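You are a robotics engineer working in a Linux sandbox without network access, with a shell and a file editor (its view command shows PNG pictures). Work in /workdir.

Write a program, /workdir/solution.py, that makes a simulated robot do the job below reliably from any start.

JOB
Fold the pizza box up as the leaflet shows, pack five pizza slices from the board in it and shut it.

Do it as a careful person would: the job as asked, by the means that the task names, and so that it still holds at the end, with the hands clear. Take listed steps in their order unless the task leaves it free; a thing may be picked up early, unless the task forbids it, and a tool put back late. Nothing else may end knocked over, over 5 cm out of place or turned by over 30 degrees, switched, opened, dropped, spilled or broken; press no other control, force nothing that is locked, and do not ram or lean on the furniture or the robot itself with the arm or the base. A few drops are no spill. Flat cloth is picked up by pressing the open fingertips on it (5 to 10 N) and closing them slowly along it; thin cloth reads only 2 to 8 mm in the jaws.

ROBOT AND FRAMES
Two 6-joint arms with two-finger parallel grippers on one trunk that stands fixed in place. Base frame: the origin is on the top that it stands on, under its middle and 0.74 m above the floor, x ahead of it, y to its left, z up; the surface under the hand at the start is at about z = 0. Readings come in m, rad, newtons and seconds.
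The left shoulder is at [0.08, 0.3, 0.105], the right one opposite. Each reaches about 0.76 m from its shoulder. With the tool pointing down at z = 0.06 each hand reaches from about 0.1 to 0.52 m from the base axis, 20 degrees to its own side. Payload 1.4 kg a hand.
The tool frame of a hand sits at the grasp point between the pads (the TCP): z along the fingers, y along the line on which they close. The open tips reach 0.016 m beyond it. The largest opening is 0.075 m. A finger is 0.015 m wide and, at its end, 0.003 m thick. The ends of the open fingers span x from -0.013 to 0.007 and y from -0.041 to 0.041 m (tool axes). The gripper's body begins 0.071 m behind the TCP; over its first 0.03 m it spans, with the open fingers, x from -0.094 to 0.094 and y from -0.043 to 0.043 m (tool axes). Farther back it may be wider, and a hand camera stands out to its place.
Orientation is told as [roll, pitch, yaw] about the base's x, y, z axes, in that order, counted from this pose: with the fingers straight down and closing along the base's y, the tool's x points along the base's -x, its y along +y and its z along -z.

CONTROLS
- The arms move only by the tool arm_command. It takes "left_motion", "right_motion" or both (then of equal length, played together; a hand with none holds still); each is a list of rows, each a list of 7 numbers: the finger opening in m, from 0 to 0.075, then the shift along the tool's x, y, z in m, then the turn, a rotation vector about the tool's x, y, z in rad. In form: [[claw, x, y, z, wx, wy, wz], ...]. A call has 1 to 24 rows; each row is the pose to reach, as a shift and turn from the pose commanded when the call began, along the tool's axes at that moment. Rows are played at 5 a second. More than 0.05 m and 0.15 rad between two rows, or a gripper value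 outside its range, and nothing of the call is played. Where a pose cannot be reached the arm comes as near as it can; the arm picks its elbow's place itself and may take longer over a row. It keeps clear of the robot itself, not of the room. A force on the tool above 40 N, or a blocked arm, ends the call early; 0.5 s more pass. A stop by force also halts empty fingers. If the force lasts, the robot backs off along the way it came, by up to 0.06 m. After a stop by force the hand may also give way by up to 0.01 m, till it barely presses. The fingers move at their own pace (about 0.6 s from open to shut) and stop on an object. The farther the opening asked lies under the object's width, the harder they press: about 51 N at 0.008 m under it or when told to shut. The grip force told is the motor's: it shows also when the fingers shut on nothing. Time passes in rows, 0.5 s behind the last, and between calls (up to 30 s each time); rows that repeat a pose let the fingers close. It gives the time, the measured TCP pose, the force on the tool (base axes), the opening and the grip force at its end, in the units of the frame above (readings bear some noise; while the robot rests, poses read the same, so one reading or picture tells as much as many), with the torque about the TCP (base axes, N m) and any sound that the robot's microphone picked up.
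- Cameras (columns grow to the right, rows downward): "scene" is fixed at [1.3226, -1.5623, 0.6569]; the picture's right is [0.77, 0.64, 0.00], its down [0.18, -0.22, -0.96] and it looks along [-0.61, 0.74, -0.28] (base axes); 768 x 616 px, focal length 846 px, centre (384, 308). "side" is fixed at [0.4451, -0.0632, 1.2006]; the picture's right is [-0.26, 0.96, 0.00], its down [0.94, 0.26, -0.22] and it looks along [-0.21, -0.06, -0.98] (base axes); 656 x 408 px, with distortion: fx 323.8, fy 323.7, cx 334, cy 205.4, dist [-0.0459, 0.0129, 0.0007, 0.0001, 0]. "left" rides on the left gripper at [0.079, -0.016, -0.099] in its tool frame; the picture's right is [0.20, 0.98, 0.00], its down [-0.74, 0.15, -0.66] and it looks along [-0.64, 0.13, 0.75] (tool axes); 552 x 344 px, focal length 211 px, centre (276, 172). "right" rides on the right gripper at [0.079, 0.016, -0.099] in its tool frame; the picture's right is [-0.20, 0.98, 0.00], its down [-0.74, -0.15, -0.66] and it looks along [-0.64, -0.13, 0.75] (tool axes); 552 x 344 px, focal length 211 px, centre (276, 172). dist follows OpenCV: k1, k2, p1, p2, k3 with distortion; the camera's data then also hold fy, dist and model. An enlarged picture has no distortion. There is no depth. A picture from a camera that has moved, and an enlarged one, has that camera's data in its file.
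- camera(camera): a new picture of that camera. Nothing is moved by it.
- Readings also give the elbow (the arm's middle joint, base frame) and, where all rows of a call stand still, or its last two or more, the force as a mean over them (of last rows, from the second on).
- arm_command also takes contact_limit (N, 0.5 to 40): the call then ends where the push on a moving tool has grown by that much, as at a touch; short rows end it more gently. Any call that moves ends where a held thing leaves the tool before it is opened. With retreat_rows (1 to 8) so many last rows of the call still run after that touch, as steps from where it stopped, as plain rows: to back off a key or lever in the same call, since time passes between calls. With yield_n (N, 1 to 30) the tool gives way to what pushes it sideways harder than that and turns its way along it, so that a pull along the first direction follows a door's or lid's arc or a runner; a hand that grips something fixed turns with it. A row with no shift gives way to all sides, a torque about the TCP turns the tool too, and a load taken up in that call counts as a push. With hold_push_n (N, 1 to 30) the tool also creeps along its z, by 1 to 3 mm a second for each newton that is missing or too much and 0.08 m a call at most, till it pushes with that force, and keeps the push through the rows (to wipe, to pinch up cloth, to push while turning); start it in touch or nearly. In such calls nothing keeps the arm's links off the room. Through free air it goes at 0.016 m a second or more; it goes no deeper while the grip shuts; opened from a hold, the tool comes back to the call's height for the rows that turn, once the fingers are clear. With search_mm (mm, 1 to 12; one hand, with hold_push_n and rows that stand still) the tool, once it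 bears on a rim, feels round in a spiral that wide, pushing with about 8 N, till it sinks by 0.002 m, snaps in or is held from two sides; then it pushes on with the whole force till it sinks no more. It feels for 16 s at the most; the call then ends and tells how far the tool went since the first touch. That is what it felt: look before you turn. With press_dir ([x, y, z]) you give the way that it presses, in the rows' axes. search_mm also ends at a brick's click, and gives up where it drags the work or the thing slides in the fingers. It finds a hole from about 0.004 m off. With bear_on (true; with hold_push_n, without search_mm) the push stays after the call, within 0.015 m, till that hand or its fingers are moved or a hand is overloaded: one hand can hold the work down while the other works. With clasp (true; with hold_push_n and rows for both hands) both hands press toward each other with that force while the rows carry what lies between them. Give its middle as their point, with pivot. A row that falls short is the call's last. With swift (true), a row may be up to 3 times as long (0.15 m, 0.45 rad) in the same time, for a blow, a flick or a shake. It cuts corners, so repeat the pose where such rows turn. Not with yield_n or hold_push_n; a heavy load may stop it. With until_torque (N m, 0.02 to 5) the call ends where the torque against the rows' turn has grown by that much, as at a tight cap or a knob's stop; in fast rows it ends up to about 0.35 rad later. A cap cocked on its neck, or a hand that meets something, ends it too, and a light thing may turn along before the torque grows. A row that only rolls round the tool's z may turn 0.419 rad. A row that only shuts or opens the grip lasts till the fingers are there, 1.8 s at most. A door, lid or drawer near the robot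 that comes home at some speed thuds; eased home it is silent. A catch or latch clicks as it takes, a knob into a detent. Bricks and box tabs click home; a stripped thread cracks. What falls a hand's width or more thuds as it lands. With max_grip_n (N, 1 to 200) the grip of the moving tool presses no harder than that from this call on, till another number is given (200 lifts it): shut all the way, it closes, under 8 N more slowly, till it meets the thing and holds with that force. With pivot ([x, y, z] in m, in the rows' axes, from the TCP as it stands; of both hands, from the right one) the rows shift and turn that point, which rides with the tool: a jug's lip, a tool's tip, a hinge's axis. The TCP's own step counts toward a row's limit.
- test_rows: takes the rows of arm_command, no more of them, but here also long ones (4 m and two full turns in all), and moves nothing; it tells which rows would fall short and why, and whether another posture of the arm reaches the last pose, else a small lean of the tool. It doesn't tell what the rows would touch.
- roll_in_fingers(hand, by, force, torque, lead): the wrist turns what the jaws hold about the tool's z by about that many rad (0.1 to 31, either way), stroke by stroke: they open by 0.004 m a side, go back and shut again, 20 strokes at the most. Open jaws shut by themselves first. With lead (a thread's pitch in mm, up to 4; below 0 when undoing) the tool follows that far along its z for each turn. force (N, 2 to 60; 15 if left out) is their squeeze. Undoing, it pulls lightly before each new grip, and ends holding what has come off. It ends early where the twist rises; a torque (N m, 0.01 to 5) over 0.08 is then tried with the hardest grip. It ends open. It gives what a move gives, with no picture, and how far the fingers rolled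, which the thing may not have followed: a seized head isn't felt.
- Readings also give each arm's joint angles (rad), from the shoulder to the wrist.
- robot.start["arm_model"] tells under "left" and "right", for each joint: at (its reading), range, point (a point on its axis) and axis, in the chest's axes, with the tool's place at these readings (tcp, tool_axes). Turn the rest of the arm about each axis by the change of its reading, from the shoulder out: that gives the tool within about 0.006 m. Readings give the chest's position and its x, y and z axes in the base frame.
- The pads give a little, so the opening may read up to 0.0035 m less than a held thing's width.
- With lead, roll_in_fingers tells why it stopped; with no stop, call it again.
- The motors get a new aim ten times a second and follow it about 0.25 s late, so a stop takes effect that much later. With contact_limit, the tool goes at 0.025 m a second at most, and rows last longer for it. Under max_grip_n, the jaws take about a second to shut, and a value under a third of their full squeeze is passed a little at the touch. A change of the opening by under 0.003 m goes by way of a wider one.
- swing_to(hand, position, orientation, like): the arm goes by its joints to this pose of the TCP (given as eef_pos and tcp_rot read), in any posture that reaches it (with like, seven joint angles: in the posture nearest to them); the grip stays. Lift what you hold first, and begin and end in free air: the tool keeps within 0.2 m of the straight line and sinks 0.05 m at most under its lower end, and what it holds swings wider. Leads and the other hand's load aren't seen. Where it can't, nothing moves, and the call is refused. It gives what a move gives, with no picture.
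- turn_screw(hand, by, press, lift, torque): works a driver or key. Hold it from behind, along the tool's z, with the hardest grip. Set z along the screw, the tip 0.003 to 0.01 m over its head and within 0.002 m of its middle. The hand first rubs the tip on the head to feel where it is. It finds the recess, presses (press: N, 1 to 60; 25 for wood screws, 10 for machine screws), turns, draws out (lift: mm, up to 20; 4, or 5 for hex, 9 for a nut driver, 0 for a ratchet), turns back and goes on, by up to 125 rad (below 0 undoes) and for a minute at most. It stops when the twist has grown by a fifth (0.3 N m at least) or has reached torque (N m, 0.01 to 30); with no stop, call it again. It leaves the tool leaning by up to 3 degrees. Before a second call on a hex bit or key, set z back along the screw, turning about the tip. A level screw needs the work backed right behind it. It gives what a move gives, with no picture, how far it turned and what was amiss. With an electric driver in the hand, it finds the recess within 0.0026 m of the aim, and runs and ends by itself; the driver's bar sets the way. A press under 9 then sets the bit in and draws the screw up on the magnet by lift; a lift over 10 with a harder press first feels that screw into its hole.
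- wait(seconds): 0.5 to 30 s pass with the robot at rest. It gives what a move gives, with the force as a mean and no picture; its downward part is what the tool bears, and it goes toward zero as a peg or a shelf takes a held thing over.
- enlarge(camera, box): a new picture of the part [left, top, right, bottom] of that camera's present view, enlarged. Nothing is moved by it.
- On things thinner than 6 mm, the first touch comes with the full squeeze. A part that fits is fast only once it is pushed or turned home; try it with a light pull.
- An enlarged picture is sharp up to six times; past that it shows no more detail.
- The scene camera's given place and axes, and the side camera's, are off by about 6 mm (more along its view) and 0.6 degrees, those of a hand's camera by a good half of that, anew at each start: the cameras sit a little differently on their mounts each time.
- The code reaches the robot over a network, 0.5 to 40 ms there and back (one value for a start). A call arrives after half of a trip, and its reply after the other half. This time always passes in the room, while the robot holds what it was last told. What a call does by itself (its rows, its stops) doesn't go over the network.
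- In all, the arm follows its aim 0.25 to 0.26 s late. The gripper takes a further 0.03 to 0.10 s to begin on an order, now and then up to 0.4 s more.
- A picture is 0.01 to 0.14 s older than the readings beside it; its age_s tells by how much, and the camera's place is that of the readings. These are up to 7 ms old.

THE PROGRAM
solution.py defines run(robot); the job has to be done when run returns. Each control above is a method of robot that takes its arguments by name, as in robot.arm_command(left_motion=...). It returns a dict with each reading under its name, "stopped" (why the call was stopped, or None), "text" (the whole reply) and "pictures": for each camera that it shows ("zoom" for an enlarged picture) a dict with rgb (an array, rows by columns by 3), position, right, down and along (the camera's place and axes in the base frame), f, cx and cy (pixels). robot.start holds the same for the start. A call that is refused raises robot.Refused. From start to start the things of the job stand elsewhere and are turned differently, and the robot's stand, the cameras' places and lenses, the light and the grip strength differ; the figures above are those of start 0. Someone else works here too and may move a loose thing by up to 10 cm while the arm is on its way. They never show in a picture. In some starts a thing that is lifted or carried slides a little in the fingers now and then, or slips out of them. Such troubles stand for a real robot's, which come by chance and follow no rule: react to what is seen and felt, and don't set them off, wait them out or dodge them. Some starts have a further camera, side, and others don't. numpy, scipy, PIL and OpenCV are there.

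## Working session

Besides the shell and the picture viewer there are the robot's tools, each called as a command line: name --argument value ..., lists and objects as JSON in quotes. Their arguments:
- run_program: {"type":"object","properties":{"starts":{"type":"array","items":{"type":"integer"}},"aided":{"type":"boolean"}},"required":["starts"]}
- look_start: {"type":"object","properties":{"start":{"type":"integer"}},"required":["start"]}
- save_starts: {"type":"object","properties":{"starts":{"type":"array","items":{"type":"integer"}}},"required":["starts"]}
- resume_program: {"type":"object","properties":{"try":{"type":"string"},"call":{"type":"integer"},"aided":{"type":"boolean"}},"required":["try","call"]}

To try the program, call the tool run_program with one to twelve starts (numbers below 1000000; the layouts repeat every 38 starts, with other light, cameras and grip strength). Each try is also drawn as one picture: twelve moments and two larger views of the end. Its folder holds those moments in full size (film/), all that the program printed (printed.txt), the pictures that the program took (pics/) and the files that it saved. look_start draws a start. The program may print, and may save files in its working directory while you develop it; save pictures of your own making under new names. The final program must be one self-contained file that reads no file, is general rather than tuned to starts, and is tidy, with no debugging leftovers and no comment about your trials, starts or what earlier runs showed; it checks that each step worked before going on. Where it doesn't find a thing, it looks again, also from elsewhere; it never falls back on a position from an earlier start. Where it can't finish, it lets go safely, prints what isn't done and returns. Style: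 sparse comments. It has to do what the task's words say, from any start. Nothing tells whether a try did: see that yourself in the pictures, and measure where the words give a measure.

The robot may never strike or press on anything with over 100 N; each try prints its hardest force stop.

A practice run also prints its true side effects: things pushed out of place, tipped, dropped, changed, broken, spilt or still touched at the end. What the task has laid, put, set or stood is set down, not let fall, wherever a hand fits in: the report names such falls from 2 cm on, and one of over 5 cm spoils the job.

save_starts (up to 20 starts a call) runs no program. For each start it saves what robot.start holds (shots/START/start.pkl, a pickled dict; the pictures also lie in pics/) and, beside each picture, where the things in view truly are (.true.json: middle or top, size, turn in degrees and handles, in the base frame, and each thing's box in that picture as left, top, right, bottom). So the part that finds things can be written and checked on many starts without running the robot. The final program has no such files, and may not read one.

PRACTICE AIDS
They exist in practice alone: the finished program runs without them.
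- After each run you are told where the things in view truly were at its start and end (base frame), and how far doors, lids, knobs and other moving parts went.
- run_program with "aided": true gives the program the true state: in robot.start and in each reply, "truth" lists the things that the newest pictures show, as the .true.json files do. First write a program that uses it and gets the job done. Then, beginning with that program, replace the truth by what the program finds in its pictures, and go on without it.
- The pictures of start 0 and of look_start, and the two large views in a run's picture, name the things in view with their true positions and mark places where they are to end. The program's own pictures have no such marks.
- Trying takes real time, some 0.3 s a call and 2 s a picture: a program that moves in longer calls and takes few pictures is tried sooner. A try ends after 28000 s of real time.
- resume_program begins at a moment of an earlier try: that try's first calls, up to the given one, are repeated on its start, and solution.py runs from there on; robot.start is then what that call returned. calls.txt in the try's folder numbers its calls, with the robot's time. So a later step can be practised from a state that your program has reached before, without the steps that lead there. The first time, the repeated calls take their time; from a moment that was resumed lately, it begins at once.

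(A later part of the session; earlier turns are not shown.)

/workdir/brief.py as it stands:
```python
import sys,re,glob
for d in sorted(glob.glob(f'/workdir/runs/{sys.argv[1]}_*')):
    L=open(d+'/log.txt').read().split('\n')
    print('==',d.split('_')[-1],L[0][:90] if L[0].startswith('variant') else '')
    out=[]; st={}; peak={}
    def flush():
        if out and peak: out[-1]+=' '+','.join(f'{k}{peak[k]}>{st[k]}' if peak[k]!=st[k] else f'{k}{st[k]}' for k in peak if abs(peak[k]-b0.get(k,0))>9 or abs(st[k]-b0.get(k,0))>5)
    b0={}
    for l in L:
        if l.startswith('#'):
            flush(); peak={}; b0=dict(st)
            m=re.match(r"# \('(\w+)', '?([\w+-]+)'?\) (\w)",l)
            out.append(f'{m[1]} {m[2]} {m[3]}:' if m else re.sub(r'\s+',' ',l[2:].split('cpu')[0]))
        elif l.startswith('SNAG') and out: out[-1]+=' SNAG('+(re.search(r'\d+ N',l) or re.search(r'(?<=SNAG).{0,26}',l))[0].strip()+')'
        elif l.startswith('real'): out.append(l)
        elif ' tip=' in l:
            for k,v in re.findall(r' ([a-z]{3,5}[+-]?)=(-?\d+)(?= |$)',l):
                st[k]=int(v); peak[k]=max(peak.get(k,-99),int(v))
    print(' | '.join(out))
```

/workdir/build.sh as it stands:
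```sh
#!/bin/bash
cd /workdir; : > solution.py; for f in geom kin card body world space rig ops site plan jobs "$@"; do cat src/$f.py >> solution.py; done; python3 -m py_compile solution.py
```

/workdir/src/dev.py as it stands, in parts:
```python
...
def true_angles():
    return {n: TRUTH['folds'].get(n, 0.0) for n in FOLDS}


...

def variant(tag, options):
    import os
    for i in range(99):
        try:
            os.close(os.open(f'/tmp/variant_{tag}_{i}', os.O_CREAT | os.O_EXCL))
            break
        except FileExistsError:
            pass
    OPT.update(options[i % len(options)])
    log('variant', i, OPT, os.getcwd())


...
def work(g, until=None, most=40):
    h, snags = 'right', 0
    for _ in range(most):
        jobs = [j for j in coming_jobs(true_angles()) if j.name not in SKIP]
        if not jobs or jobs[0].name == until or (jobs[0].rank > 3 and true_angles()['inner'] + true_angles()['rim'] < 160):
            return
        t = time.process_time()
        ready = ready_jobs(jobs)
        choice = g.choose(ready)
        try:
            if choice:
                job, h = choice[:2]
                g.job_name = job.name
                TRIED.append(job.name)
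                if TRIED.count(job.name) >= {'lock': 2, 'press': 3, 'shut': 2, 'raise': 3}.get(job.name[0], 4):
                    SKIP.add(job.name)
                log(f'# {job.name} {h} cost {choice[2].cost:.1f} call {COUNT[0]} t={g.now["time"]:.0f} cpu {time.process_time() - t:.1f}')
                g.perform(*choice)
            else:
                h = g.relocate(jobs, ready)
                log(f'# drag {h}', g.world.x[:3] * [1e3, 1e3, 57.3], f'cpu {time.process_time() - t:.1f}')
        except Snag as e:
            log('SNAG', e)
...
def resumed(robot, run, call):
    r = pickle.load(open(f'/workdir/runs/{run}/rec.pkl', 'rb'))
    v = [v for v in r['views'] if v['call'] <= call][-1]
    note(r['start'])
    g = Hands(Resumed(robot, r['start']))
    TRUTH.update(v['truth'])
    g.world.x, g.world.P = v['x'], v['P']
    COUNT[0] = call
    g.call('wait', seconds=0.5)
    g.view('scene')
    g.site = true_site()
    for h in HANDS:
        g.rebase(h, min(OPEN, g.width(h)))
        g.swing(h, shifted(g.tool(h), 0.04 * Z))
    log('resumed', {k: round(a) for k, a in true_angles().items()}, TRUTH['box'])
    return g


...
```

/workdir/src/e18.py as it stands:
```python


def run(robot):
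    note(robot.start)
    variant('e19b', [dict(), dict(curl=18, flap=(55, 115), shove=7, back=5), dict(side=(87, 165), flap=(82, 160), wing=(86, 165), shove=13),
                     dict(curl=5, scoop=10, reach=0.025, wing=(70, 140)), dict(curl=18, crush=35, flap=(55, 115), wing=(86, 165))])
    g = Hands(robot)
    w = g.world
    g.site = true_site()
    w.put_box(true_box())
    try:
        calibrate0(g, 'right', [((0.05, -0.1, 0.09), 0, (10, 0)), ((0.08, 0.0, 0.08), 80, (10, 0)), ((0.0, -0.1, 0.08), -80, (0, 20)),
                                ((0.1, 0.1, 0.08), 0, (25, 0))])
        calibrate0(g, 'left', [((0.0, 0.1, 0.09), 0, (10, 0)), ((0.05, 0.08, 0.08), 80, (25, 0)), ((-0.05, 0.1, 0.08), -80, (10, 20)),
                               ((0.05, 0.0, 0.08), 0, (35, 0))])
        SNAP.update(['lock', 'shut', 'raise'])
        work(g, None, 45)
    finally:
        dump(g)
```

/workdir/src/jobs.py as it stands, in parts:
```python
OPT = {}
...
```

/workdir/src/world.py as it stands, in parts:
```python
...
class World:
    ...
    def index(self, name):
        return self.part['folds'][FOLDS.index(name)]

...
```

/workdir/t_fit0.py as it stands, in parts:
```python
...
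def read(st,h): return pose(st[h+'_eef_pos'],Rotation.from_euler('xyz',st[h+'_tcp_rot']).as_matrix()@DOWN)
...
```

```bash
cd /workdir; python3 - <<'E'
s=open('src/dev.py').read()
s=s.replace("if not jobs or jobs[0].name == until or (jobs[0].rank > 3 and true_angles()['inner'] + true_angles()['rim'] < 160):","if not jobs or jobs[0].name == until or (jobs[0].rank > 6 and true_angles()['inner'] + true_angles()['rim'] < 160):")
s=s.replace("{'lock': 2, 'press': 3, 'shut': 2, 'raise': 3}","{'lock': 2, 'press': 2, 'shut': 2, 'raise': 2, 'over': 2}")
open('src/dev.py','w').write(s)
s=open('src/e18.py').read()
a=s.index("    variant("); b=s.index("    g = Hands")
s=s[:a]+'''    variant('e20', [dict(), dict(pinch=40, curl=0, flap=(55, 115)), dict(pinch=40, curl=95, flap=(80, 160)), dict(top=78, wing=(70, 140)),
                    dict(pinch=40, curl=0, top=87, side=(70, 150)), dict(pinch=40, curl=95, top=78, reach=0.028, flap=(55, 115))])
    OPT.update(verbose=1)
'''+s[b:]
s=s.replace("work(g, None, 45)","work(g, None, 42)")
open('src/e18.py','w').write(s)
E
./build.sh dbg dev e18
```

```text
(no output)
```

run_program --starts '[1,39,77,115,153,191]' --aided true

```text
start 1: the program ran to its end; ended at 886 s after 492 calls; force stops 0; side effects: none; picture: runs/036_start1/film.png
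truly, at the start (base frame, m): pizza box middle [0.298, -0.133, 0.002], turned 91.0 degrees; pizza slice middle [0.358, 0.288, 0.022], turned 102.0 degrees; pizza box inside top [0.297, -0.133, 0.003], turned 91.0 degrees; pizza slice middle [0.39, 0.138, 0.022], turned 103.0 degrees; pizza slice middle [0.227, 0.217, 0.022], turned 104.0 degrees; pizza slice middle [0.241, 0.136, 0.022], turned 97.0 degrees; pizza slice middle [0.377, 0.214, 0.022], turned 99.0 degrees; pizza box left front ear middle [0.405, -0.283, 0.002], turned to -0.0 degrees (shut 90.0, open 0.0); pizza box left side middle [0.3, -0.284, 0.002], turned to 0.0 degrees (shut 90.0, open 0.0); board middle [0.303, 0.199, 0.006], turned 101.0 degrees; pizza box front wall middle [0.402, -0.132, 0.002], turned to -0.0 degrees (shut 90.0, open 0.0); pizza box wall top middle [0.43, -0.132, 0.002], turned to -0.0 degrees (shut 90.0, open 0.0); pizza box inner wall middle [0.457, -0.132, 0.002], turned to -0.0 degrees (shut 90.0, open 0.0); pizza box left back ear middle [0.197, -0.285, 0.002], turned to 0.0 degrees (shut 90.0, open 0.0); pizza box back wall middle [0.195, -0.134, 0.002], turned to -0.0 degrees (shut 90.0, open 0.0); pizza box right front ear middle [0.402, 0.019, 0.002], turned to -0.0 degrees (shut 90.0, open 0.0)
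truly, at the end (base frame, m): pizza box middle [0.275, -0.161, 0.002], turned -173.0 degrees; pizza slice middle [0.358, 0.288, 0.022], turned 102.0 degrees; pizza box inside top [0.275, -0.163, 0.003], turned -173.0 degrees; pizza slice middle [0.39, 0.138, 0.022], turned 103.0 degrees; pizza slice middle [0.227, 0.217, 0.022], turned 104.0 degrees; pizza slice middle [0.241, 0.136, 0.022], turned 97.0 degrees; pizza slice middle [0.377, 0.214, 0.022], turned 99.0 degrees; pizza box inner wall middle [0.259, -0.04, 0.055], turned to 49.0 degrees (shut 90.0, open 0.0); pizza box front wall middle [0.262, -0.061, 0.014], turned to 29.7 degrees (shut 90.0, open 0.0); pizza box wall top middle [0.259, -0.038, 0.029], turned to 20.0 degrees (shut 90.0, open 0.0); pizza box left front ear middle [0.372, -0.063, 0.034], turned to 71.4 degrees (shut 90.0, open 0.0); pizza box right front ear middle [0.156, -0.092, 0.035], turned to 74.8 degrees (shut 90.0, open 0.0); pizza box left side middle [0.409, -0.144, 0.025], turned to 70.2 degrees (shut 90.0, open 0.0); pizza box right side middle [0.14, -0.178, 0.025], turned to 68.7 degrees (shut 90.0, open 0.0); board middle [0.303, 0.199, 0.006], turned 101.0 degrees; pizza box back wall middle [0.288, -0.264, 0.002], turned to 2.1 degrees (shut 90.0, open 0.0)
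truly, parts that move: pizza box left front ear turns from 90 (shut) to 0 (open) degrees: -0 at the start, -4.3 to 136.1 on the way, 71.4 at the end; pizza box left side turns from 90 (shut) to 0 (open) degrees: 0 at the start, 0 to 137.6 on the way, 70.2 at the end; pizza box front wall turns from 90 (shut) to 0 (open) degrees: -0 at the start, -2.1 to 75.6 on the way, 29.7 at the end; pizza box wall top turns from 90 (shut) to 0 (open) degrees: -0 at the start, -0.2 to 57 on the way, 20 at the end; pizza box inner wall turns from 90 (shut) to 0 (open) degrees: -0 at the start, -0.6 to 102.1 on the way, 49 at the end; pizza box left back ear turns from 90 (shut) to 0 (open) degrees: 0 at the start, -4.4 to 144 on the way, 74.6 at the end; pizza box back wall turns from 90 (shut) to 0 (open) degrees: -0 at the start, -0.1 to 18.9 on the way, 2.1 at the end; pizza box right front ear turns from 90 (shut) to 0 (open) degrees: -0 at the start, -1 to 143.9 on the way, 74.8 at the end

start 39: the program ran to its end; ended at 919 s after 529 calls; force stops 1, the hardest at 43 N; side effects: pizza box is still touched; pizza box roll is still touched; picture: runs/036_start39/film.png
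truly, at the start (base frame, m): pizza box middle [0.298, -0.133, 0.002], turned 91.0 degrees; pizza slice middle [0.358, 0.288, 0.022], turned 102.0 degrees; pizza box inside top [0.297, -0.133, 0.003], turned 91.0 degrees; pizza slice middle [0.39, 0.138, 0.022], turned 103.0 degrees; pizza slice middle [0.227, 0.217, 0.022], turned 104.0 degrees; pizza slice middle [0.241, 0.136, 0.022], turned 97.0 degrees; pizza slice middle [0.377, 0.214, 0.022], turned 99.0 degrees; pizza box left front ear middle [0.405, -0.283, 0.002], turned to -0.0 degrees (shut 90.0, open 0.0); pizza box left side middle [0.3, -0.284, 0.002], turned to 0.0 degrees (shut 90.0, open 0.0); board middle [0.303, 0.199, 0.006], turned 101.0 degrees; pizza box front wall middle [0.402, -0.132, 0.002], turned to -0.0 degrees (shut 90.0, open 0.0); pizza box wall top middle [0.43, -0.132, 0.002], turned to -0.0 degrees (shut 90.0, open 0.0); pizza box inner wall middle [0.457, -0.132, 0.002], turned to -0.0 degrees (shut 90.0, open 0.0); pizza box left back ear middle [0.197, -0.285, 0.002], turned to 0.0 degrees (shut 90.0, open 0.0); pizza box back wall middle [0.195, -0.134, 0.002], turned to -0.0 degrees (shut 90.0, open 0.0); pizza box right front ear middle [0.402, 0.019, 0.002], turned to -0.0 degrees (shut 90.0, open 0.0)
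truly, at the end (base frame, m): pizza box middle [0.219, -0.198, 0.002], turned -89.0 degrees; pizza slice middle [0.355, 0.292, 0.022], turned 102.0 degrees; pizza box inside top [0.221, -0.198, 0.003], turned -89.0 degrees; pizza slice middle [0.386, 0.141, 0.022], turned 103.0 degrees; pizza slice middle [0.224, 0.221, 0.022], turned 104.0 degrees; pizza slice middle [0.238, 0.14, 0.022], turned 97.0 degrees; pizza slice middle [0.374, 0.217, 0.022], turned 99.0 degrees; pizza box right lid wing middle [0.413, -0.325, 0.059], turned to 70.7 degrees (shut 90.0, open 0.0); pizza box left side middle [0.218, -0.065, 0.025], turned to 73.4 degrees (shut 90.0, open 0.0); pizza box left front ear middle [0.13, -0.091, 0.033], turned to 65.5 degrees (shut 90.0, open 0.0); pizza box left back ear middle [0.3, -0.09, 0.033], turned to 75.8 degrees (shut 90.0, open 0.0); pizza box front wall middle [0.12, -0.199, 0.016], turned to 36.5 degrees (shut 90.0, open 0.0); pizza box inner wall middle [0.118, -0.199, 0.056], turned to 7.2 degrees (shut 90.0, open 0.0); pizza box wall top middle [0.102, -0.2, 0.034], turned to 82.3 degrees (shut 90.0, open 0.0); pizza box back wall middle [0.321, -0.198, 0.01], turned to 19.2 degrees (shut 90.0, open 0.0); pizza box lid middle [0.415, -0.197, 0.041], turned to -0.6 degrees (shut 90.0, open 0.0)
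truly, parts that move: pizza box left front ear turns from 90 (shut) to 0 (open) degrees: -0 at the start, -2.3 to 121.6 on the way, 65.5 at the end; pizza box left side turns from 90 (shut) to 0 (open) degrees: 0 at the start, 0 to 135.6 on the way, 73.4 at the end; pizza box front wall turns from 90 (shut) to 0 (open) degrees: -0 at the start, -1.4 to 81.3 on the way, 36.5 at the end; pizza box wall top turns from 90 (shut) to 0 (open) degrees: -0 at the start, -0.2 to 148.2 on the way, 82.3 at the end; pizza box inner wall turns from 90 (shut) to 0 (open) degrees: -0 at the start, -1 to 18.9 on the way, 7.2 at the end; pizza box left back ear turns from 90 (shut) to 0 (open) degrees: 0 at the start, -2.3 to 144.1 on the way, 75.8 at the end; pizza box back wall turns from 90 (shut) to 0 (open) degrees: -0 at the start, -6.1 to 19.2 on the way, 19.2 at the end; pizza box right front ear turns from 90 (shut) to 0 (open) degrees: -0 at the start, -0 to 143.9 on the way, 75.4 at the end

start 77: the program ran to its end; ended at 643 s after 379 calls; force stops 0; side effects: pizza box is still touched; picture: runs/036_start77/film.png
truly, at the start (base frame, m): pizza box middle [0.298, -0.133, 0.002], turned 91.0 degrees; pizza slice middle [0.358, 0.288, 0.022], turned 102.0 degrees; pizza box inside top [0.297, -0.133, 0.003], turned 91.0 degrees; pizza slice middle [0.39, 0.138, 0.022], turned 103.0 degrees; pizza slice middle [0.227, 0.217, 0.022], turned 104.0 degrees; pizza slice middle [0.241, 0.136, 0.022], turned 97.0 degrees; pizza slice middle [0.377, 0.214, 0.022], turned 99.0 degrees; pizza box left front ear middle [0.405, -0.283, 0.002], turned to -0.0 degrees (shut 90.0, open 0.0); pizza box left side middle [0.3, -0.284, 0.002], turned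 to 0.0 degrees (shut 90.0, open 0.0); board middle [0.303, 0.199, 0.006], turned 101.0 degrees; pizza box front wall middle [0.402, -0.132, 0.002], turned to -0.0 degrees (shut 90.0, open 0.0); pizza box wall top middle [0.43, -0.132, 0.002], turned to -0.0 degrees (shut 90.0, open 0.0); pizza box inner wall middle [0.457, -0.132, 0.002], turned to -0.0 degrees (shut 90.0, open 0.0); pizza box left back ear middle [0.197, -0.285, 0.002], turned to 0.0 degrees (shut 90.0, open 0.0); pizza box back wall middle [0.195, -0.134, 0.002], turned to -0.0 degrees (shut 90.0, open 0.0); pizza box right front ear middle [0.402, 0.019, 0.002], turned to -0.0 degrees (shut 90.0, open 0.0)
truly, at the end (base frame, m): pizza box middle [0.281, -0.205, 0.002], turned -173.0 degrees; pizza slice middle [0.358, 0.288, 0.022], turned 102.0 degrees; pizza box inside top [0.281, -0.207, 0.003], turned -173.0 degrees; pizza slice middle [0.39, 0.138, 0.022], turned 103.0 degrees; pizza slice middle [0.227, 0.217, 0.022], turned 104.0 degrees; pizza slice middle [0.241, 0.136, 0.022], turned 97.0 degrees; pizza slice middle [0.35, 0.227, 0.022], turned 101.0 degrees; pizza box back wall middle [0.293, -0.308, 0.003], turned to 3.0 degrees (shut 90.0, open 0.0); pizza box right back ear middle [0.182, -0.301, 0.033], turned to 74.4 degrees (shut 90.0, open 0.0); pizza box left lid wing middle [0.445, -0.392, 0.008], turned to 0.3 degrees (shut 90.0, open 0.0); pizza box left back ear middle [0.4, -0.279, 0.032], turned to 63.6 degrees (shut 90.0, open 0.0); pizza box right side middle [0.147, -0.221, 0.025], turned to 70.7 degrees (shut 90.0, open 0.0); pizza box front wall middle [0.268, -0.102, 0.005], turned to 8.3 degrees (shut 90.0, open 0.0); pizza box left side middle [0.413, -0.189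, 0.025], turned to 74.2 degrees (shut 90.0, open 0.0); pizza box right front ear middle [0.164, -0.135, 0.034], turned to 75.4 degrees (shut 90.0, open 0.0); pizza box wall top middle [0.265, -0.078, 0.012], turned to 78.2 degrees (shut 90.0, open 0.0)
truly, parts that move: pizza box left front ear turns from 90 (shut) to 0 (open) degrees: -0 at the start, -3.3 to 137.5 on the way, 72.5 at the end; pizza box left side turns from 90 (shut) to 0 (open) degrees: 0 at the start, 0 to 136.1 on the way, 74.2 at the end; pizza box front wall turns from 90 (shut) to 0 (open) degrees: -0 at the start, -1.2 to 22.8 on the way, 8.3 at the end; pizza box wall top turns from 90 (shut) to 0 (open) degrees: -0 at the start, -0.1 to 135.4 on the way, 78.2 at the end; pizza box inner wall turns from 90 (shut) to 0 (open) degrees: -0 at the start, -2.4 to 12.8 on the way, 1.1 at the end; pizza box left back ear turns from 90 (shut) to 0 (open) degrees: 0 at the start, -3.3 to 124.3 on the way, 63.6 at the end; pizza box back wall turns from 90 (shut) to 0 (open) degrees: -0 at the start, -0.1 to 22.7 on the way, 3 at the end; pizza box right front ear turns from 90 (shut) to 0 (open) degrees: -0 at the start, -0 to 144 on the way, 75.4 at the end

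start 115: the program ran to its end; ended at 771 s after 429 calls; force stops 1, the hardest at 42 N; side effects: pizza box is still touched; picture: runs/036_start115/film.png
truly, at the start (base frame, m): pizza box middle [0.298, -0.133, 0.002], turned 91.0 degrees; pizza slice middle [0.358, 0.288, 0.022], turned 102.0 degrees; pizza box inside top [0.297, -0.133, 0.003], turned 91.0 degrees; pizza slice middle [0.39, 0.138, 0.022], turned 103.0 degrees; pizza slice middle [0.227, 0.217, 0.022], turned 104.0 degrees; pizza slice middle [0.241, 0.136, 0.022], turned 97.0 degrees; pizza slice middle [0.377, 0.214, 0.022], turned 99.0 degrees; pizza box left front ear middle [0.405, -0.283, 0.002], turned to -0.0 degrees (shut 90.0, open 0.0); pizza box left side middle [0.3, -0.284, 0.002], turned to 0.0 degrees (shut 90.0, open 0.0); board middle [0.303, 0.199, 0.006], turned 101.0 degrees; pizza box front wall middle [0.402, -0.132, 0.002], turned to -0.0 degrees (shut 90.0, open 0.0); pizza box wall top middle [0.43, -0.132, 0.002], turned to -0.0 degrees (shut 90.0, open 0.0); pizza box inner wall middle [0.457, -0.132, 0.002], turned to -0.0 degrees (shut 90.0, open 0.0); pizza box left back ear middle [0.197, -0.285, 0.002], turned to 0.0 degrees (shut 90.0, open 0.0); pizza box back wall middle [0.195, -0.134, 0.002], turned to -0.0 degrees (shut 90.0, open 0.0); pizza box right front ear middle [0.402, 0.019, 0.002], turned to -0.0 degrees (shut 90.0, open 0.0)
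truly, at the end (base frame, m): pizza box middle [0.301, -0.151, 0.002], turned -151.0 degrees; pizza slice middle [0.358, 0.288, 0.022], turned 102.0 degrees; pizza box inside top [0.302, -0.152, 0.003], turned -151.0 degrees; pizza slice middle [0.39, 0.138, 0.022], turned 103.0 degrees; pizza slice middle [0.227, 0.217, 0.022], turned 104.0 degrees; pizza slice middle [0.241, 0.136, 0.022], turned 97.0 degrees; pizza slice middle [0.377, 0.214, 0.022], turned 99.0 degrees; pizza box left front ear middle [0.352, -0.02, 0.032], turned to 63.8 degrees (shut 90.0, open 0.0); pizza box right lid wing middle [0.287, -0.377, 0.065], turned to 83.5 degrees (shut 90.0, open 0.0); pizza box left side middle [0.417, -0.085, 0.025], turned to 74.1 degrees (shut 90.0, open 0.0); pizza box front wall middle [0.25, -0.06, 0.005], turned to 7.2 degrees (shut 90.0, open 0.0); pizza box wall top middle [0.238, -0.038, 0.011], turned to 63.4 degrees (shut 90.0, open 0.0); pizza box inner wall middle [0.233, -0.03, 0.037], turned to -1.2 degrees (shut 90.0, open 0.0); pizza box left back ear middle [0.436, -0.17, 0.032], turned to 75.1 degrees (shut 90.0, open 0.0); pizza box lid flap middle [0.428, -0.375, 0.092], turned to 82.7 degrees (shut 90.0, open 0.0); pizza box lid middle [0.397, -0.32, 0.046], turned to -0.3 degrees (shut 90.0, open 0.0)
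truly, parts that move: pizza box left front ear turns from 90 (shut) to 0 (open) degrees: -0 at the start, -2.5 to 124.4 on the way, 63.8 at the end; pizza box left side turns from 90 (shut) to 0 (open) degrees: 0 at the start, 0 to 135.7 on the way, 74.1 at the end; pizza box front wall turns from 90 (shut) to 0 (open) degrees: -0 at the start, -0.2 to 28.9 on the way, 7.2 at the end; pizza box wall top turns from 90 (shut) to 0 (open) degrees: -0 at the start, -0.3 to 135.2 on the way, 63.4 at the end; pizza box inner wall turns from 90 (shut) to 0 (open) degrees: -0 at the start, -2.6 to 12.7 on the way, -1.2 at the end; pizza box left back ear turns from 90 (shut) to 0 (open) degrees: 0 at the start, -2.5 to 141.7 on the way, 75.1 at the end; pizza box back wall turns from 90 (shut) to 0 (open) degrees: -0 at the start, -0.5 to 3.5 on the way, 0 at the end; pizza box right front ear turns from 90 (shut) to 0 (open) degrees: -0 at the start, -4.4 to 144.5 on the way, 75.6 at the end

start 153: the program ran to its end; ended at 814 s after 414 calls; force stops 2, the hardest at 40 N; side effects: pizza box is still touched; picture: runs/036_start153/film.png
truly, at the start (base frame, m): pizza box middle [0.298, -0.133, 0.002], turned 91.0 degrees; pizza slice middle [0.358, 0.288, 0.022], turned 102.0 degrees; pizza box inside top [0.297, -0.133, 0.003], turned 91.0 degrees; pizza slice middle [0.39, 0.138, 0.022], turned 103.0 degrees; pizza slice middle [0.227, 0.217, 0.022], turned 104.0 degrees; pizza slice middle [0.241, 0.136, 0.022], turned 97.0 degrees; pizza slice middle [0.377, 0.214, 0.022], turned 99.0 degrees; pizza box left front ear middle [0.405, -0.283, 0.002], turned to -0.0 degrees (shut 90.0, open 0.0); pizza box left side middle [0.3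, -0.284, 0.002], turned to 0.0 degrees (shut 90.0, open 0.0); board middle [0.303, 0.199, 0.006], turned 101.0 degrees; pizza box front wall middle [0.402, -0.132, 0.002], turned to -0.0 degrees (shut 90.0, open 0.0); pizza box wall top middle [0.43, -0.132, 0.002], turned to -0.0 degrees (shut 90.0, open 0.0); pizza box inner wall middle [0.457, -0.132, 0.002], turned to -0.0 degrees (shut 90.0, open 0.0); pizza box left back ear middle [0.197, -0.285, 0.002], turned to 0.0 degrees (shut 90.0, open 0.0); pizza box back wall middle [0.195, -0.134, 0.002], turned to -0.0 degrees (shut 90.0, open 0.0); pizza box right front ear middle [0.402, 0.019, 0.002], turned to -0.0 degrees (shut 90.0, open 0.0)
truly, at the end (base frame, m): pizza box middle [0.368, -0.124, 0.002], turned -165.0 degrees; pizza slice middle [0.358, 0.288, 0.022], turned 102.0 degrees; pizza box inside top [0.369, -0.125, 0.003], turned -165.0 degrees; pizza slice middle [0.39, 0.138, 0.022], turned 103.0 degrees; pizza slice middle [0.227, 0.217, 0.022], turned 104.0 degrees; pizza slice middle [0.241, 0.136, 0.022], turned 97.0 degrees; pizza slice middle [0.377, 0.214, 0.022], turned 99.0 degrees; pizza box right lid wing middle [0.297, -0.34, 0.064], turned to 79.8 degrees (shut 90.0, open 0.0); pizza box left side middle [0.502, -0.088, 0.023], turned to 62.2 degrees (shut 90.0, open 0.0); pizza box left front ear middle [0.456, -0.013, 0.036], turned to 73.5 degrees (shut 90.0, open 0.0); pizza box left back ear middle [0.5, -0.174, 0.036], turned to 74.6 degrees (shut 90.0, open 0.0); pizza box front wall middle [0.341, -0.024, 0.002], turned to 0.1 degrees (shut 90.0, open 0.0); pizza box back wall middle [0.395, -0.222, 0.011], turned to 21.5 degrees (shut 90.0, open 0.0); pizza box wall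 top middle [0.334, 0.003, 0.003], turned to 28.0 degrees (shut 90.0, open 0.0); pizza box inner wall middle [0.333, 0.009, 0.029], turned to 54.6 degrees (shut 90.0, open 0.0); pizza box lid middle [0.419, -0.311, 0.046], turned to -0.8 degrees (shut 90.0, open 0.0)
truly, parts that move: pizza box left front ear turns from 90 (shut) to 0 (open) degrees: -0 at the start, -2.3 to 141.1 on the way, 73.5 at the end; pizza box left side turns from 90 (shut) to 0 (open) degrees: 0 at the start, 0 to 136.2 on the way, 62.2 at the end; pizza box front wall turns from 90 (shut) to 0 (open) degrees: -0 at the start, -1.1 to 0.5 on the way, 0.1 at the end; pizza box wall top turns from 90 (shut) to 0 (open) degrees: -0 at the start, -0.1 to 58.6 on the way, 28 at the end; pizza box inner wall turns from 90 (shut) to 0 (open) degrees: -0 at the start, -1.1 to 100.3 on the way, 54.6 at the end; pizza box left back ear turns from 90 (shut) to 0 (open) degrees: 0 at the start, -2.4 to 144.6 on the way, 74.6 at the end; pizza box back wall turns from 90 (shut) to 0 (open) degrees: -0 at the start, -0.2 to 58.6 on the way, 21.5 at the end; pizza box right front ear turns from 90 (shut) to 0 (open) degrees: -0 at the start, -2.2 to 143.6 on the way, 74.6 at the end

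start 191: the program ran to its end; ended at 851 s after 493 calls; force stops 1, the hardest at 46 N; side effects: pizza box is still touched; picture: runs/036_start191/film.png
truly, at the start (base frame, m): pizza box middle [0.298, -0.133, 0.002], turned 91.0 degrees; pizza slice middle [0.358, 0.288, 0.022], turned 102.0 degrees; pizza box inside top [0.297, -0.133, 0.003], turned 91.0 degrees; pizza slice middle [0.39, 0.138, 0.022], turned 103.0 degrees; pizza slice middle [0.227, 0.217, 0.022], turned 104.0 degrees; pizza slice middle [0.241, 0.136, 0.022], turned 97.0 degrees; pizza slice middle [0.377, 0.214, 0.022], turned 99.0 degrees; pizza box left front ear middle [0.405, -0.283, 0.002], turned to -0.0 degrees (shut 90.0, open 0.0); pizza box left side middle [0.3, -0.284, 0.002], turned to 0.0 degrees (shut 90.0, open 0.0); board middle [0.303, 0.199, 0.006], turned 101.0 degrees; pizza box front wall middle [0.402, -0.132, 0.002], turned to -0.0 degrees (shut 90.0, open 0.0); pizza box wall top middle [0.43, -0.132, 0.002], turned to -0.0 degrees (shut 90.0, open 0.0); pizza box inner wall middle [0.457, -0.132, 0.002], turned to -0.0 degrees (shut 90.0, open 0.0); pizza box left back ear middle [0.197, -0.285, 0.002], turned to 0.0 degrees (shut 90.0, open 0.0); pizza box back wall middle [0.195, -0.134, 0.002], turned to -0.0 degrees (shut 90.0, open 0.0); pizza box right front ear middle [0.402, 0.019, 0.002], turned to -0.0 degrees (shut 90.0, open 0.0)
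truly, at the end (base frame, m): pizza box middle [0.221, -0.22, 0.002], turned -89.0 degrees; pizza slice middle [0.358, 0.288, 0.022], turned 102.0 degrees; pizza box inside top [0.223, -0.22, 0.003], turned -89.0 degrees; pizza slice middle [0.39, 0.138, 0.022], turned 103.0 degrees; pizza slice middle [0.227, 0.217, 0.022], turned 104.0 degrees; pizza slice middle [0.241, 0.136, 0.022], turned 97.0 degrees; pizza slice middle [0.377, 0.214, 0.022], turned 99.0 degrees; pizza box left front ear middle [0.136, -0.114, 0.033], turned to 73.8 degrees (shut 90.0, open 0.0); pizza box right lid wing middle [0.416, -0.346, 0.06], turned to 71.0 degrees (shut 90.0, open 0.0); pizza box left side middle [0.22, -0.086, 0.025], turned to 72.7 degrees (shut 90.0, open 0.0); pizza box front wall middle [0.124, -0.221, 0.018], turned to 42.7 degrees (shut 90.0, open 0.0); pizza box inner wall middle [0.123, -0.221, 0.061], turned to 7.4 degrees (shut 90.0, open 0.0); pizza box wall top middle [0.108, -0.221, 0.038], turned to 74.6 degrees (shut 90.0, open 0.0); pizza box left back ear middle [0.303, -0.111, 0.033], turned to 75.8 degrees (shut 90.0, open 0.0); pizza box right back ear middle [0.31, -0.332, 0.034], turned to 65.0 degrees (shut 90.0, open 0.0); pizza box lid middle [0.417, -0.218, 0.042], turned to -0.6 degrees (shut 90.0, open 0.0)
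truly, parts that move: pizza box left front ear turns from 90 (shut) to 0 (open) degrees: -0 at the start, -0 to 140.2 on the way, 73.8 at the end; pizza box left side turns from 90 (shut) to 0 (open) degrees: 0 at the start, 0 to 130.8 on the way, 72.7 at the end; pizza box front wall turns from 90 (shut) to 0 (open) degrees: -0 at the start, -3 to 85 on the way, 42.7 at the end; pizza box wall top turns from 90 (shut) to 0 (open) degrees: -0 at the start, -0.2 to 129.1 on the way, 74.6 at the end; pizza box inner wall turns from 90 (shut) to 0 (open) degrees: -0 at the start, -1.2 to 20.9 on the way, 7.4 at the end; pizza box left back ear turns from 90 (shut) to 0 (open) degrees: 0 at the start, 0 to 143.7 on the way, 75.8 at the end; pizza box back wall turns from 90 (shut) to 0 (open) degrees: -0 at the start, -1 to 4.7 on the way, -0.1 at the end; pizza box right front ear turns from 90 (shut) to 0 (open) degrees: -0 at the start, -2.7 to 143.4 on the way, 74.8 at the end
```

```bash
cd /workdir; python3 brief.py 036 | cut -c1-1700
```

```text
== start1 variant 3 {'top': 78, 'wing': (70, 140)} /workdir/runs/036_start1
pry side+ r:  | pry side+ r: side+61>30 | pry side- r: side-21 | pry side- r: side-87>42 | press side- r: SNAG(stopped in row 20 (right) | press side- r: side-138>84 | drag right [ 314.4 -135.1 35.1]  | press side+ r: side-78,side+82>39 | press side+ r: side+135>73 | turn heel- r: heel-144>76 | turn ear+ l: ear+144>76,side+87>73 | turn heel+ r: ear+59,heel+124>65,side+87>73,side-90 | drag right [ 266.8 -167.6 102.8]  | turn ear- r: side-86>78,ear-136>72 | pry inner r: rim17 | pry inner r: rim57>28 | over inner r: inner102>56,rim46>24,ear+78>76 | lock front l: front24>11,rim37>21,inner44 | lock front l: SNAG(no place for the box) back19,front76>49,inner58>51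 | pry flap r: back2,front38,flap11 | pry flap r: flap59>37 | pry wing- r: wing-15 | pry wing- r: wing-40 | press wing- r: wing-128>69 | press wing- r: wing-130>73 | press flap r: flap123>66 | press flap r: flap132>74,front30,side-70 | drag left [ 280.7 -143.3 117.6]   | drag right [ 295.4 -177.3 108. ]  | drag right [ 297.2 -198.2 108.1]  | drag right [ 297.4 -198.2 108.1]  | drag right [ 296.9 -197.5 108.2]  | drag right [ 296.9 -197.5 108.2]  | drag right [ 296.9 -197.7 108.2]  | drag right [ 297.5 -198.2 108. ]  | drag right [ 297.6 -198.4 107.9]  | drag right [ 297.1 -197.3 108.1]  | drag right [ 297.4 -198.4 107.9]  | drag right [ 297.6 -198.1 107.9]  | drag right [ 297.4 -198. 107.9]  | drag right [ 297.4 -198.5 107.9]  | real 1557 sim 886 cpu 237
== start115 variant 2 {'pinch': 40, 'curl': 95, 'flap': (80, 160)} /workdir/runs/036_start115
pry side+ r: side+20 | pry side+ r: side+88>42 | pry side- r:  | pry side- r: side-47>27 | pry side- r: side-98>48 | press side- r: side-134>73 | press side- r: side-136>78 | press side+ r: side+135>72 | press side+ r: side+137>78 | turn heel+ l: heel+144>76,side+88>78 | turn ear+ l: ear+144>76 | turn ear- r: ear-124>65,side-89 | drag right [ 274.2 -156.4 102.4]  | turn heel- r: side-87>78,heel-142>75 | pry inner r: rim11 | pry inner r: rim49>24 | pry inner r: inner12>1,rim78>36 | over inner r: inner13>1,rim135>76,ear+86>76,ear-86>65 | over inner r: rim134>78,ear+86>76,ear-86>65 | lock front l: SNAG(42 N) | lock front l: front29>6,rim111>62,ear-80>65,ear+86>76 | pry flap r: flap12 | pry flap r: flap70>39 | pry wing- r: wing-22 | pry wing- r: wing-94>46 | press wing- r: wing-145>77 | press wing- r: wing-151>85 | press flap r: flap147>78 | press flap r: flap147>84,side-89 | drag right [ 342.7 -322.4 -76.5]  | pry wing+ r: side-78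,wing+60>32 | press wing+ r: wing+142>76 | press wing+ r: wing+148>84,side+90 | drag right [ 312.7 -152.1 123.2]  | raise lid r: side+79 | raise lid r: | real 1378 sim 771 cpu 154
== start153 variant 1 {'pinch': 40, 'curl': 0, 'flap': (55, 115)} /workdir/runs/036_start153
pry side+ r:  | pry side+ r: side+19 | pry side+ r: side+86>43 | pry side- r: | pry side- r: | pry side- r: side-48>19 | pry side- r: side-70>35 | press side- r: side-134>72 | press side- r: side-136>90 | drag right [ 303.2 -136.8 36. ]  | press side+ r: side-77,side+132>72 | press side+ r: side+135>77 | turn ear+ l: ear+144>76,side+87>77 | turn heel- r: heel-145>76 | turn heel+ r: heel+144>76,side-89 | drag right [ 250.9 -155.9 113.7]  | turn ear- r: side-87>77,ear-141>75 | pry inner r: rim8 | pry inner r: rim44>20 | pry inner r: inner11>0,rim59>28 | over inner r: inner100>55,rim48>29 | lock front l: SNAG(40 N) | lock front l: SNAG(40 N) | pry flap r: | pry flap r: flap8 | pry flap r: flap51>35 | pry wing- r: wing-11 | pry wing- r: wing-35 | press wing- r: wing-134>73 | press wing- r: wing-142>80 | press flap r: flap107>57 | drag right [ 367. -126.6 57. ]  side+90,side-61 | drag right [ 405.3 -106.2 45.7]  | pry wing+ r: side+78,wing+11 | pry wing+ r: wing+60>35 | press wing+ r: wing+139>74 | press wing+ r: wing+141>80,side+90 | drag right [ 370.7 -120.1 107.9]  | raise lid r: | real 1401 sim 814 cpu 189
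== start191 variant 5 {'pinch': 40, 'curl': 95, 'top': 78, 'reach': 0.028, 'flap': (55, 115)} /workdir
pry side+ r: side+10 | pry side+ r: side+56>34 | pry side- r: | pry side- r: side-18 | pry side- r: side-68>31 | press side- r: side-126>70 | press side- r: side-131>90 | drag right [ 308.7 -141.8 36.7]  | press side+ r: SNAG(stopped in row 23 (right) side-74 | press side+ r: side+134>77 | turn heel- r: heel-144>76,side-86>74 | turn heel+ r: heel+125>65,side+87>77 | turn ear+ l: ear+94>48,side-80 | drag right [ 282. -164.6 100.9]  | finish ear+ r: side-74,ear+143>76 | turn ear- r: side-86>75,ear-140>74 | pry inner r: rim10 | pry inner r: rim42>18 | pry inner r: inner10>0,rim57>26 | pry inner r: inner12>0,rim66>31 | over inner r: inner21>8,rim129>72,ear+86>76,ear-86>74 | over inner r: rim129>75,ear+86>76,ear-86>74 | lock front l: front18>7,rim108>60 | lock front l: SNAG(46 N) front85>71,rim95,ear+109,side+90,inner14>10 | pry flap r: ear+76,front43,rim76,side+77,flap8 | pry flap r: flap61>35 | pry wing- r: wing-11 | pry wing- r: wing-34 | press wing- r: wing-124>67 | press wing- r: wing-142>78 | press flap r: flap106>57,ear-85,side-89 | drag right [ 237.3 -228.5 179. ]  | pry wing+ r: ear-74,side-75,wing+28 | press wing+ r: wing+125>67 | press wing+ r: wing+125>71 | raise lid r: wing+90>71 | raise lid r: | real 1516 sim 851 cpu 181
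== start39 variant 0 {} /workdir/runs/036_start39
pry side+ r:  | pry side+ r: side+19 | pry side+ r: side+86>43 | pry side- r: side-6 | pry side- r: side-54>24 | pry side- r: side-81>39 | press side- r: SNAG(stopped in row 16 (right) | press side- r: side-136>90 | drag right [ 326.2 -162.7 137.3]  | press side+ r: side-76,side+123>66 | press side+ r: side+124>70 | turn heel+ r: heel+144>76,side+87>70 | turn ear+ r: ear+144>76,side+87>70 | turn ear- l: side-86>76,ear-94>48 | finish ear- l: ear-122>64,side-89 | drag right [ 274.7 -151.4 104.6]  | turn heel- r: side-87>76,heel-144>76 | pry inner r: rim10 | pry inner r: rim44>21 | pry inner r: inner13>-1,rim58>25 | pry inner r: inner11>0,rim73>34 | press inner r: ear-80>64,rim131>72 | press inner r: ear+91>76,ear-91>63,rim148>82 | drag right [ 284.2 -118.8 99.8]  | lock front l: front18>8,rim110>65 | over inner r: front18>13,rim113>81,ear+89>76,ear-89>63,inner19>6 | lock front l: SNAG(43 N) front77>72,ear-93>91,rim97,ear+117>115,side+89 | pry flap r: ear+76,ear-72,front42,rim83,side+70,flap7 | pry flap r: flap62>34 | pry wing- r: wing-11 | pry wing- r: wing-36 | press flap r: flap122>65 | press flap r: flap124>70 | press wing- r: wing-145>78 | press wing- r: wing-147>84,ear-83,front34,side-88 | drag right [ 239. -196.2 -174.9]  | pry wing+ r: ear-66,side-76,wing+32 | press wing+ r: wing+124>66 | press wing+ r: wing+125>71 | raise lid r: wing+89>71 | raise lid r: | real 1658 sim 919 cpu 189
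== start77 variant 4 {'pinch': 40, 'curl': 0, 'top': 87, 'side': (70, 150)} /workdir/runs/036_start77
pry side+ r: | pry side+ r: side+25 | pry side+ r: side+91>44 | pry side- r: | pry side- r: side-22 | pry side- r: side-89>43 | press side- r: side-124>66 | press side- r: side-136>81 | drag right [ 310.1 -145.1 34.3]  | press side+ r: side-75,side+132>70 | turn ear+ l: ear+144>76,side+87>71 | turn heel- r: heel-124>65,side-87>75 | turn heel+ r: side+85>71,heel+144>76,side-90 | drag right [ 273.9 -161.2 101.4]  | turn ear- r: side-86>76,ear-138>73 | pry inner r: rim6 | pry inner r: inner11>-1,rim40>16 | pry inner r: inner12>-1,rim53>24 | pry inner r: inner11>1,rim77>38 | over inner r: inner13>1,rim135>76,ear+86>76,ear-86>73 | over inner r: rim134>78,ear+86>76,ear-86>73 | lock front l: front23>5,rim113>62 | lock front l: SNAG(stopped in row 2 (left ha) SNAG(no place for the box) SNAG(no place for the box) SNAG(no place for the box) SNAG(no place for the box) SNAG(no place for the box) SNAG(no place for the box) back16,front18 | raise lid r: back3,front8,rim78 | raise lid r: | real 1173 sim 643 cpu 158
```

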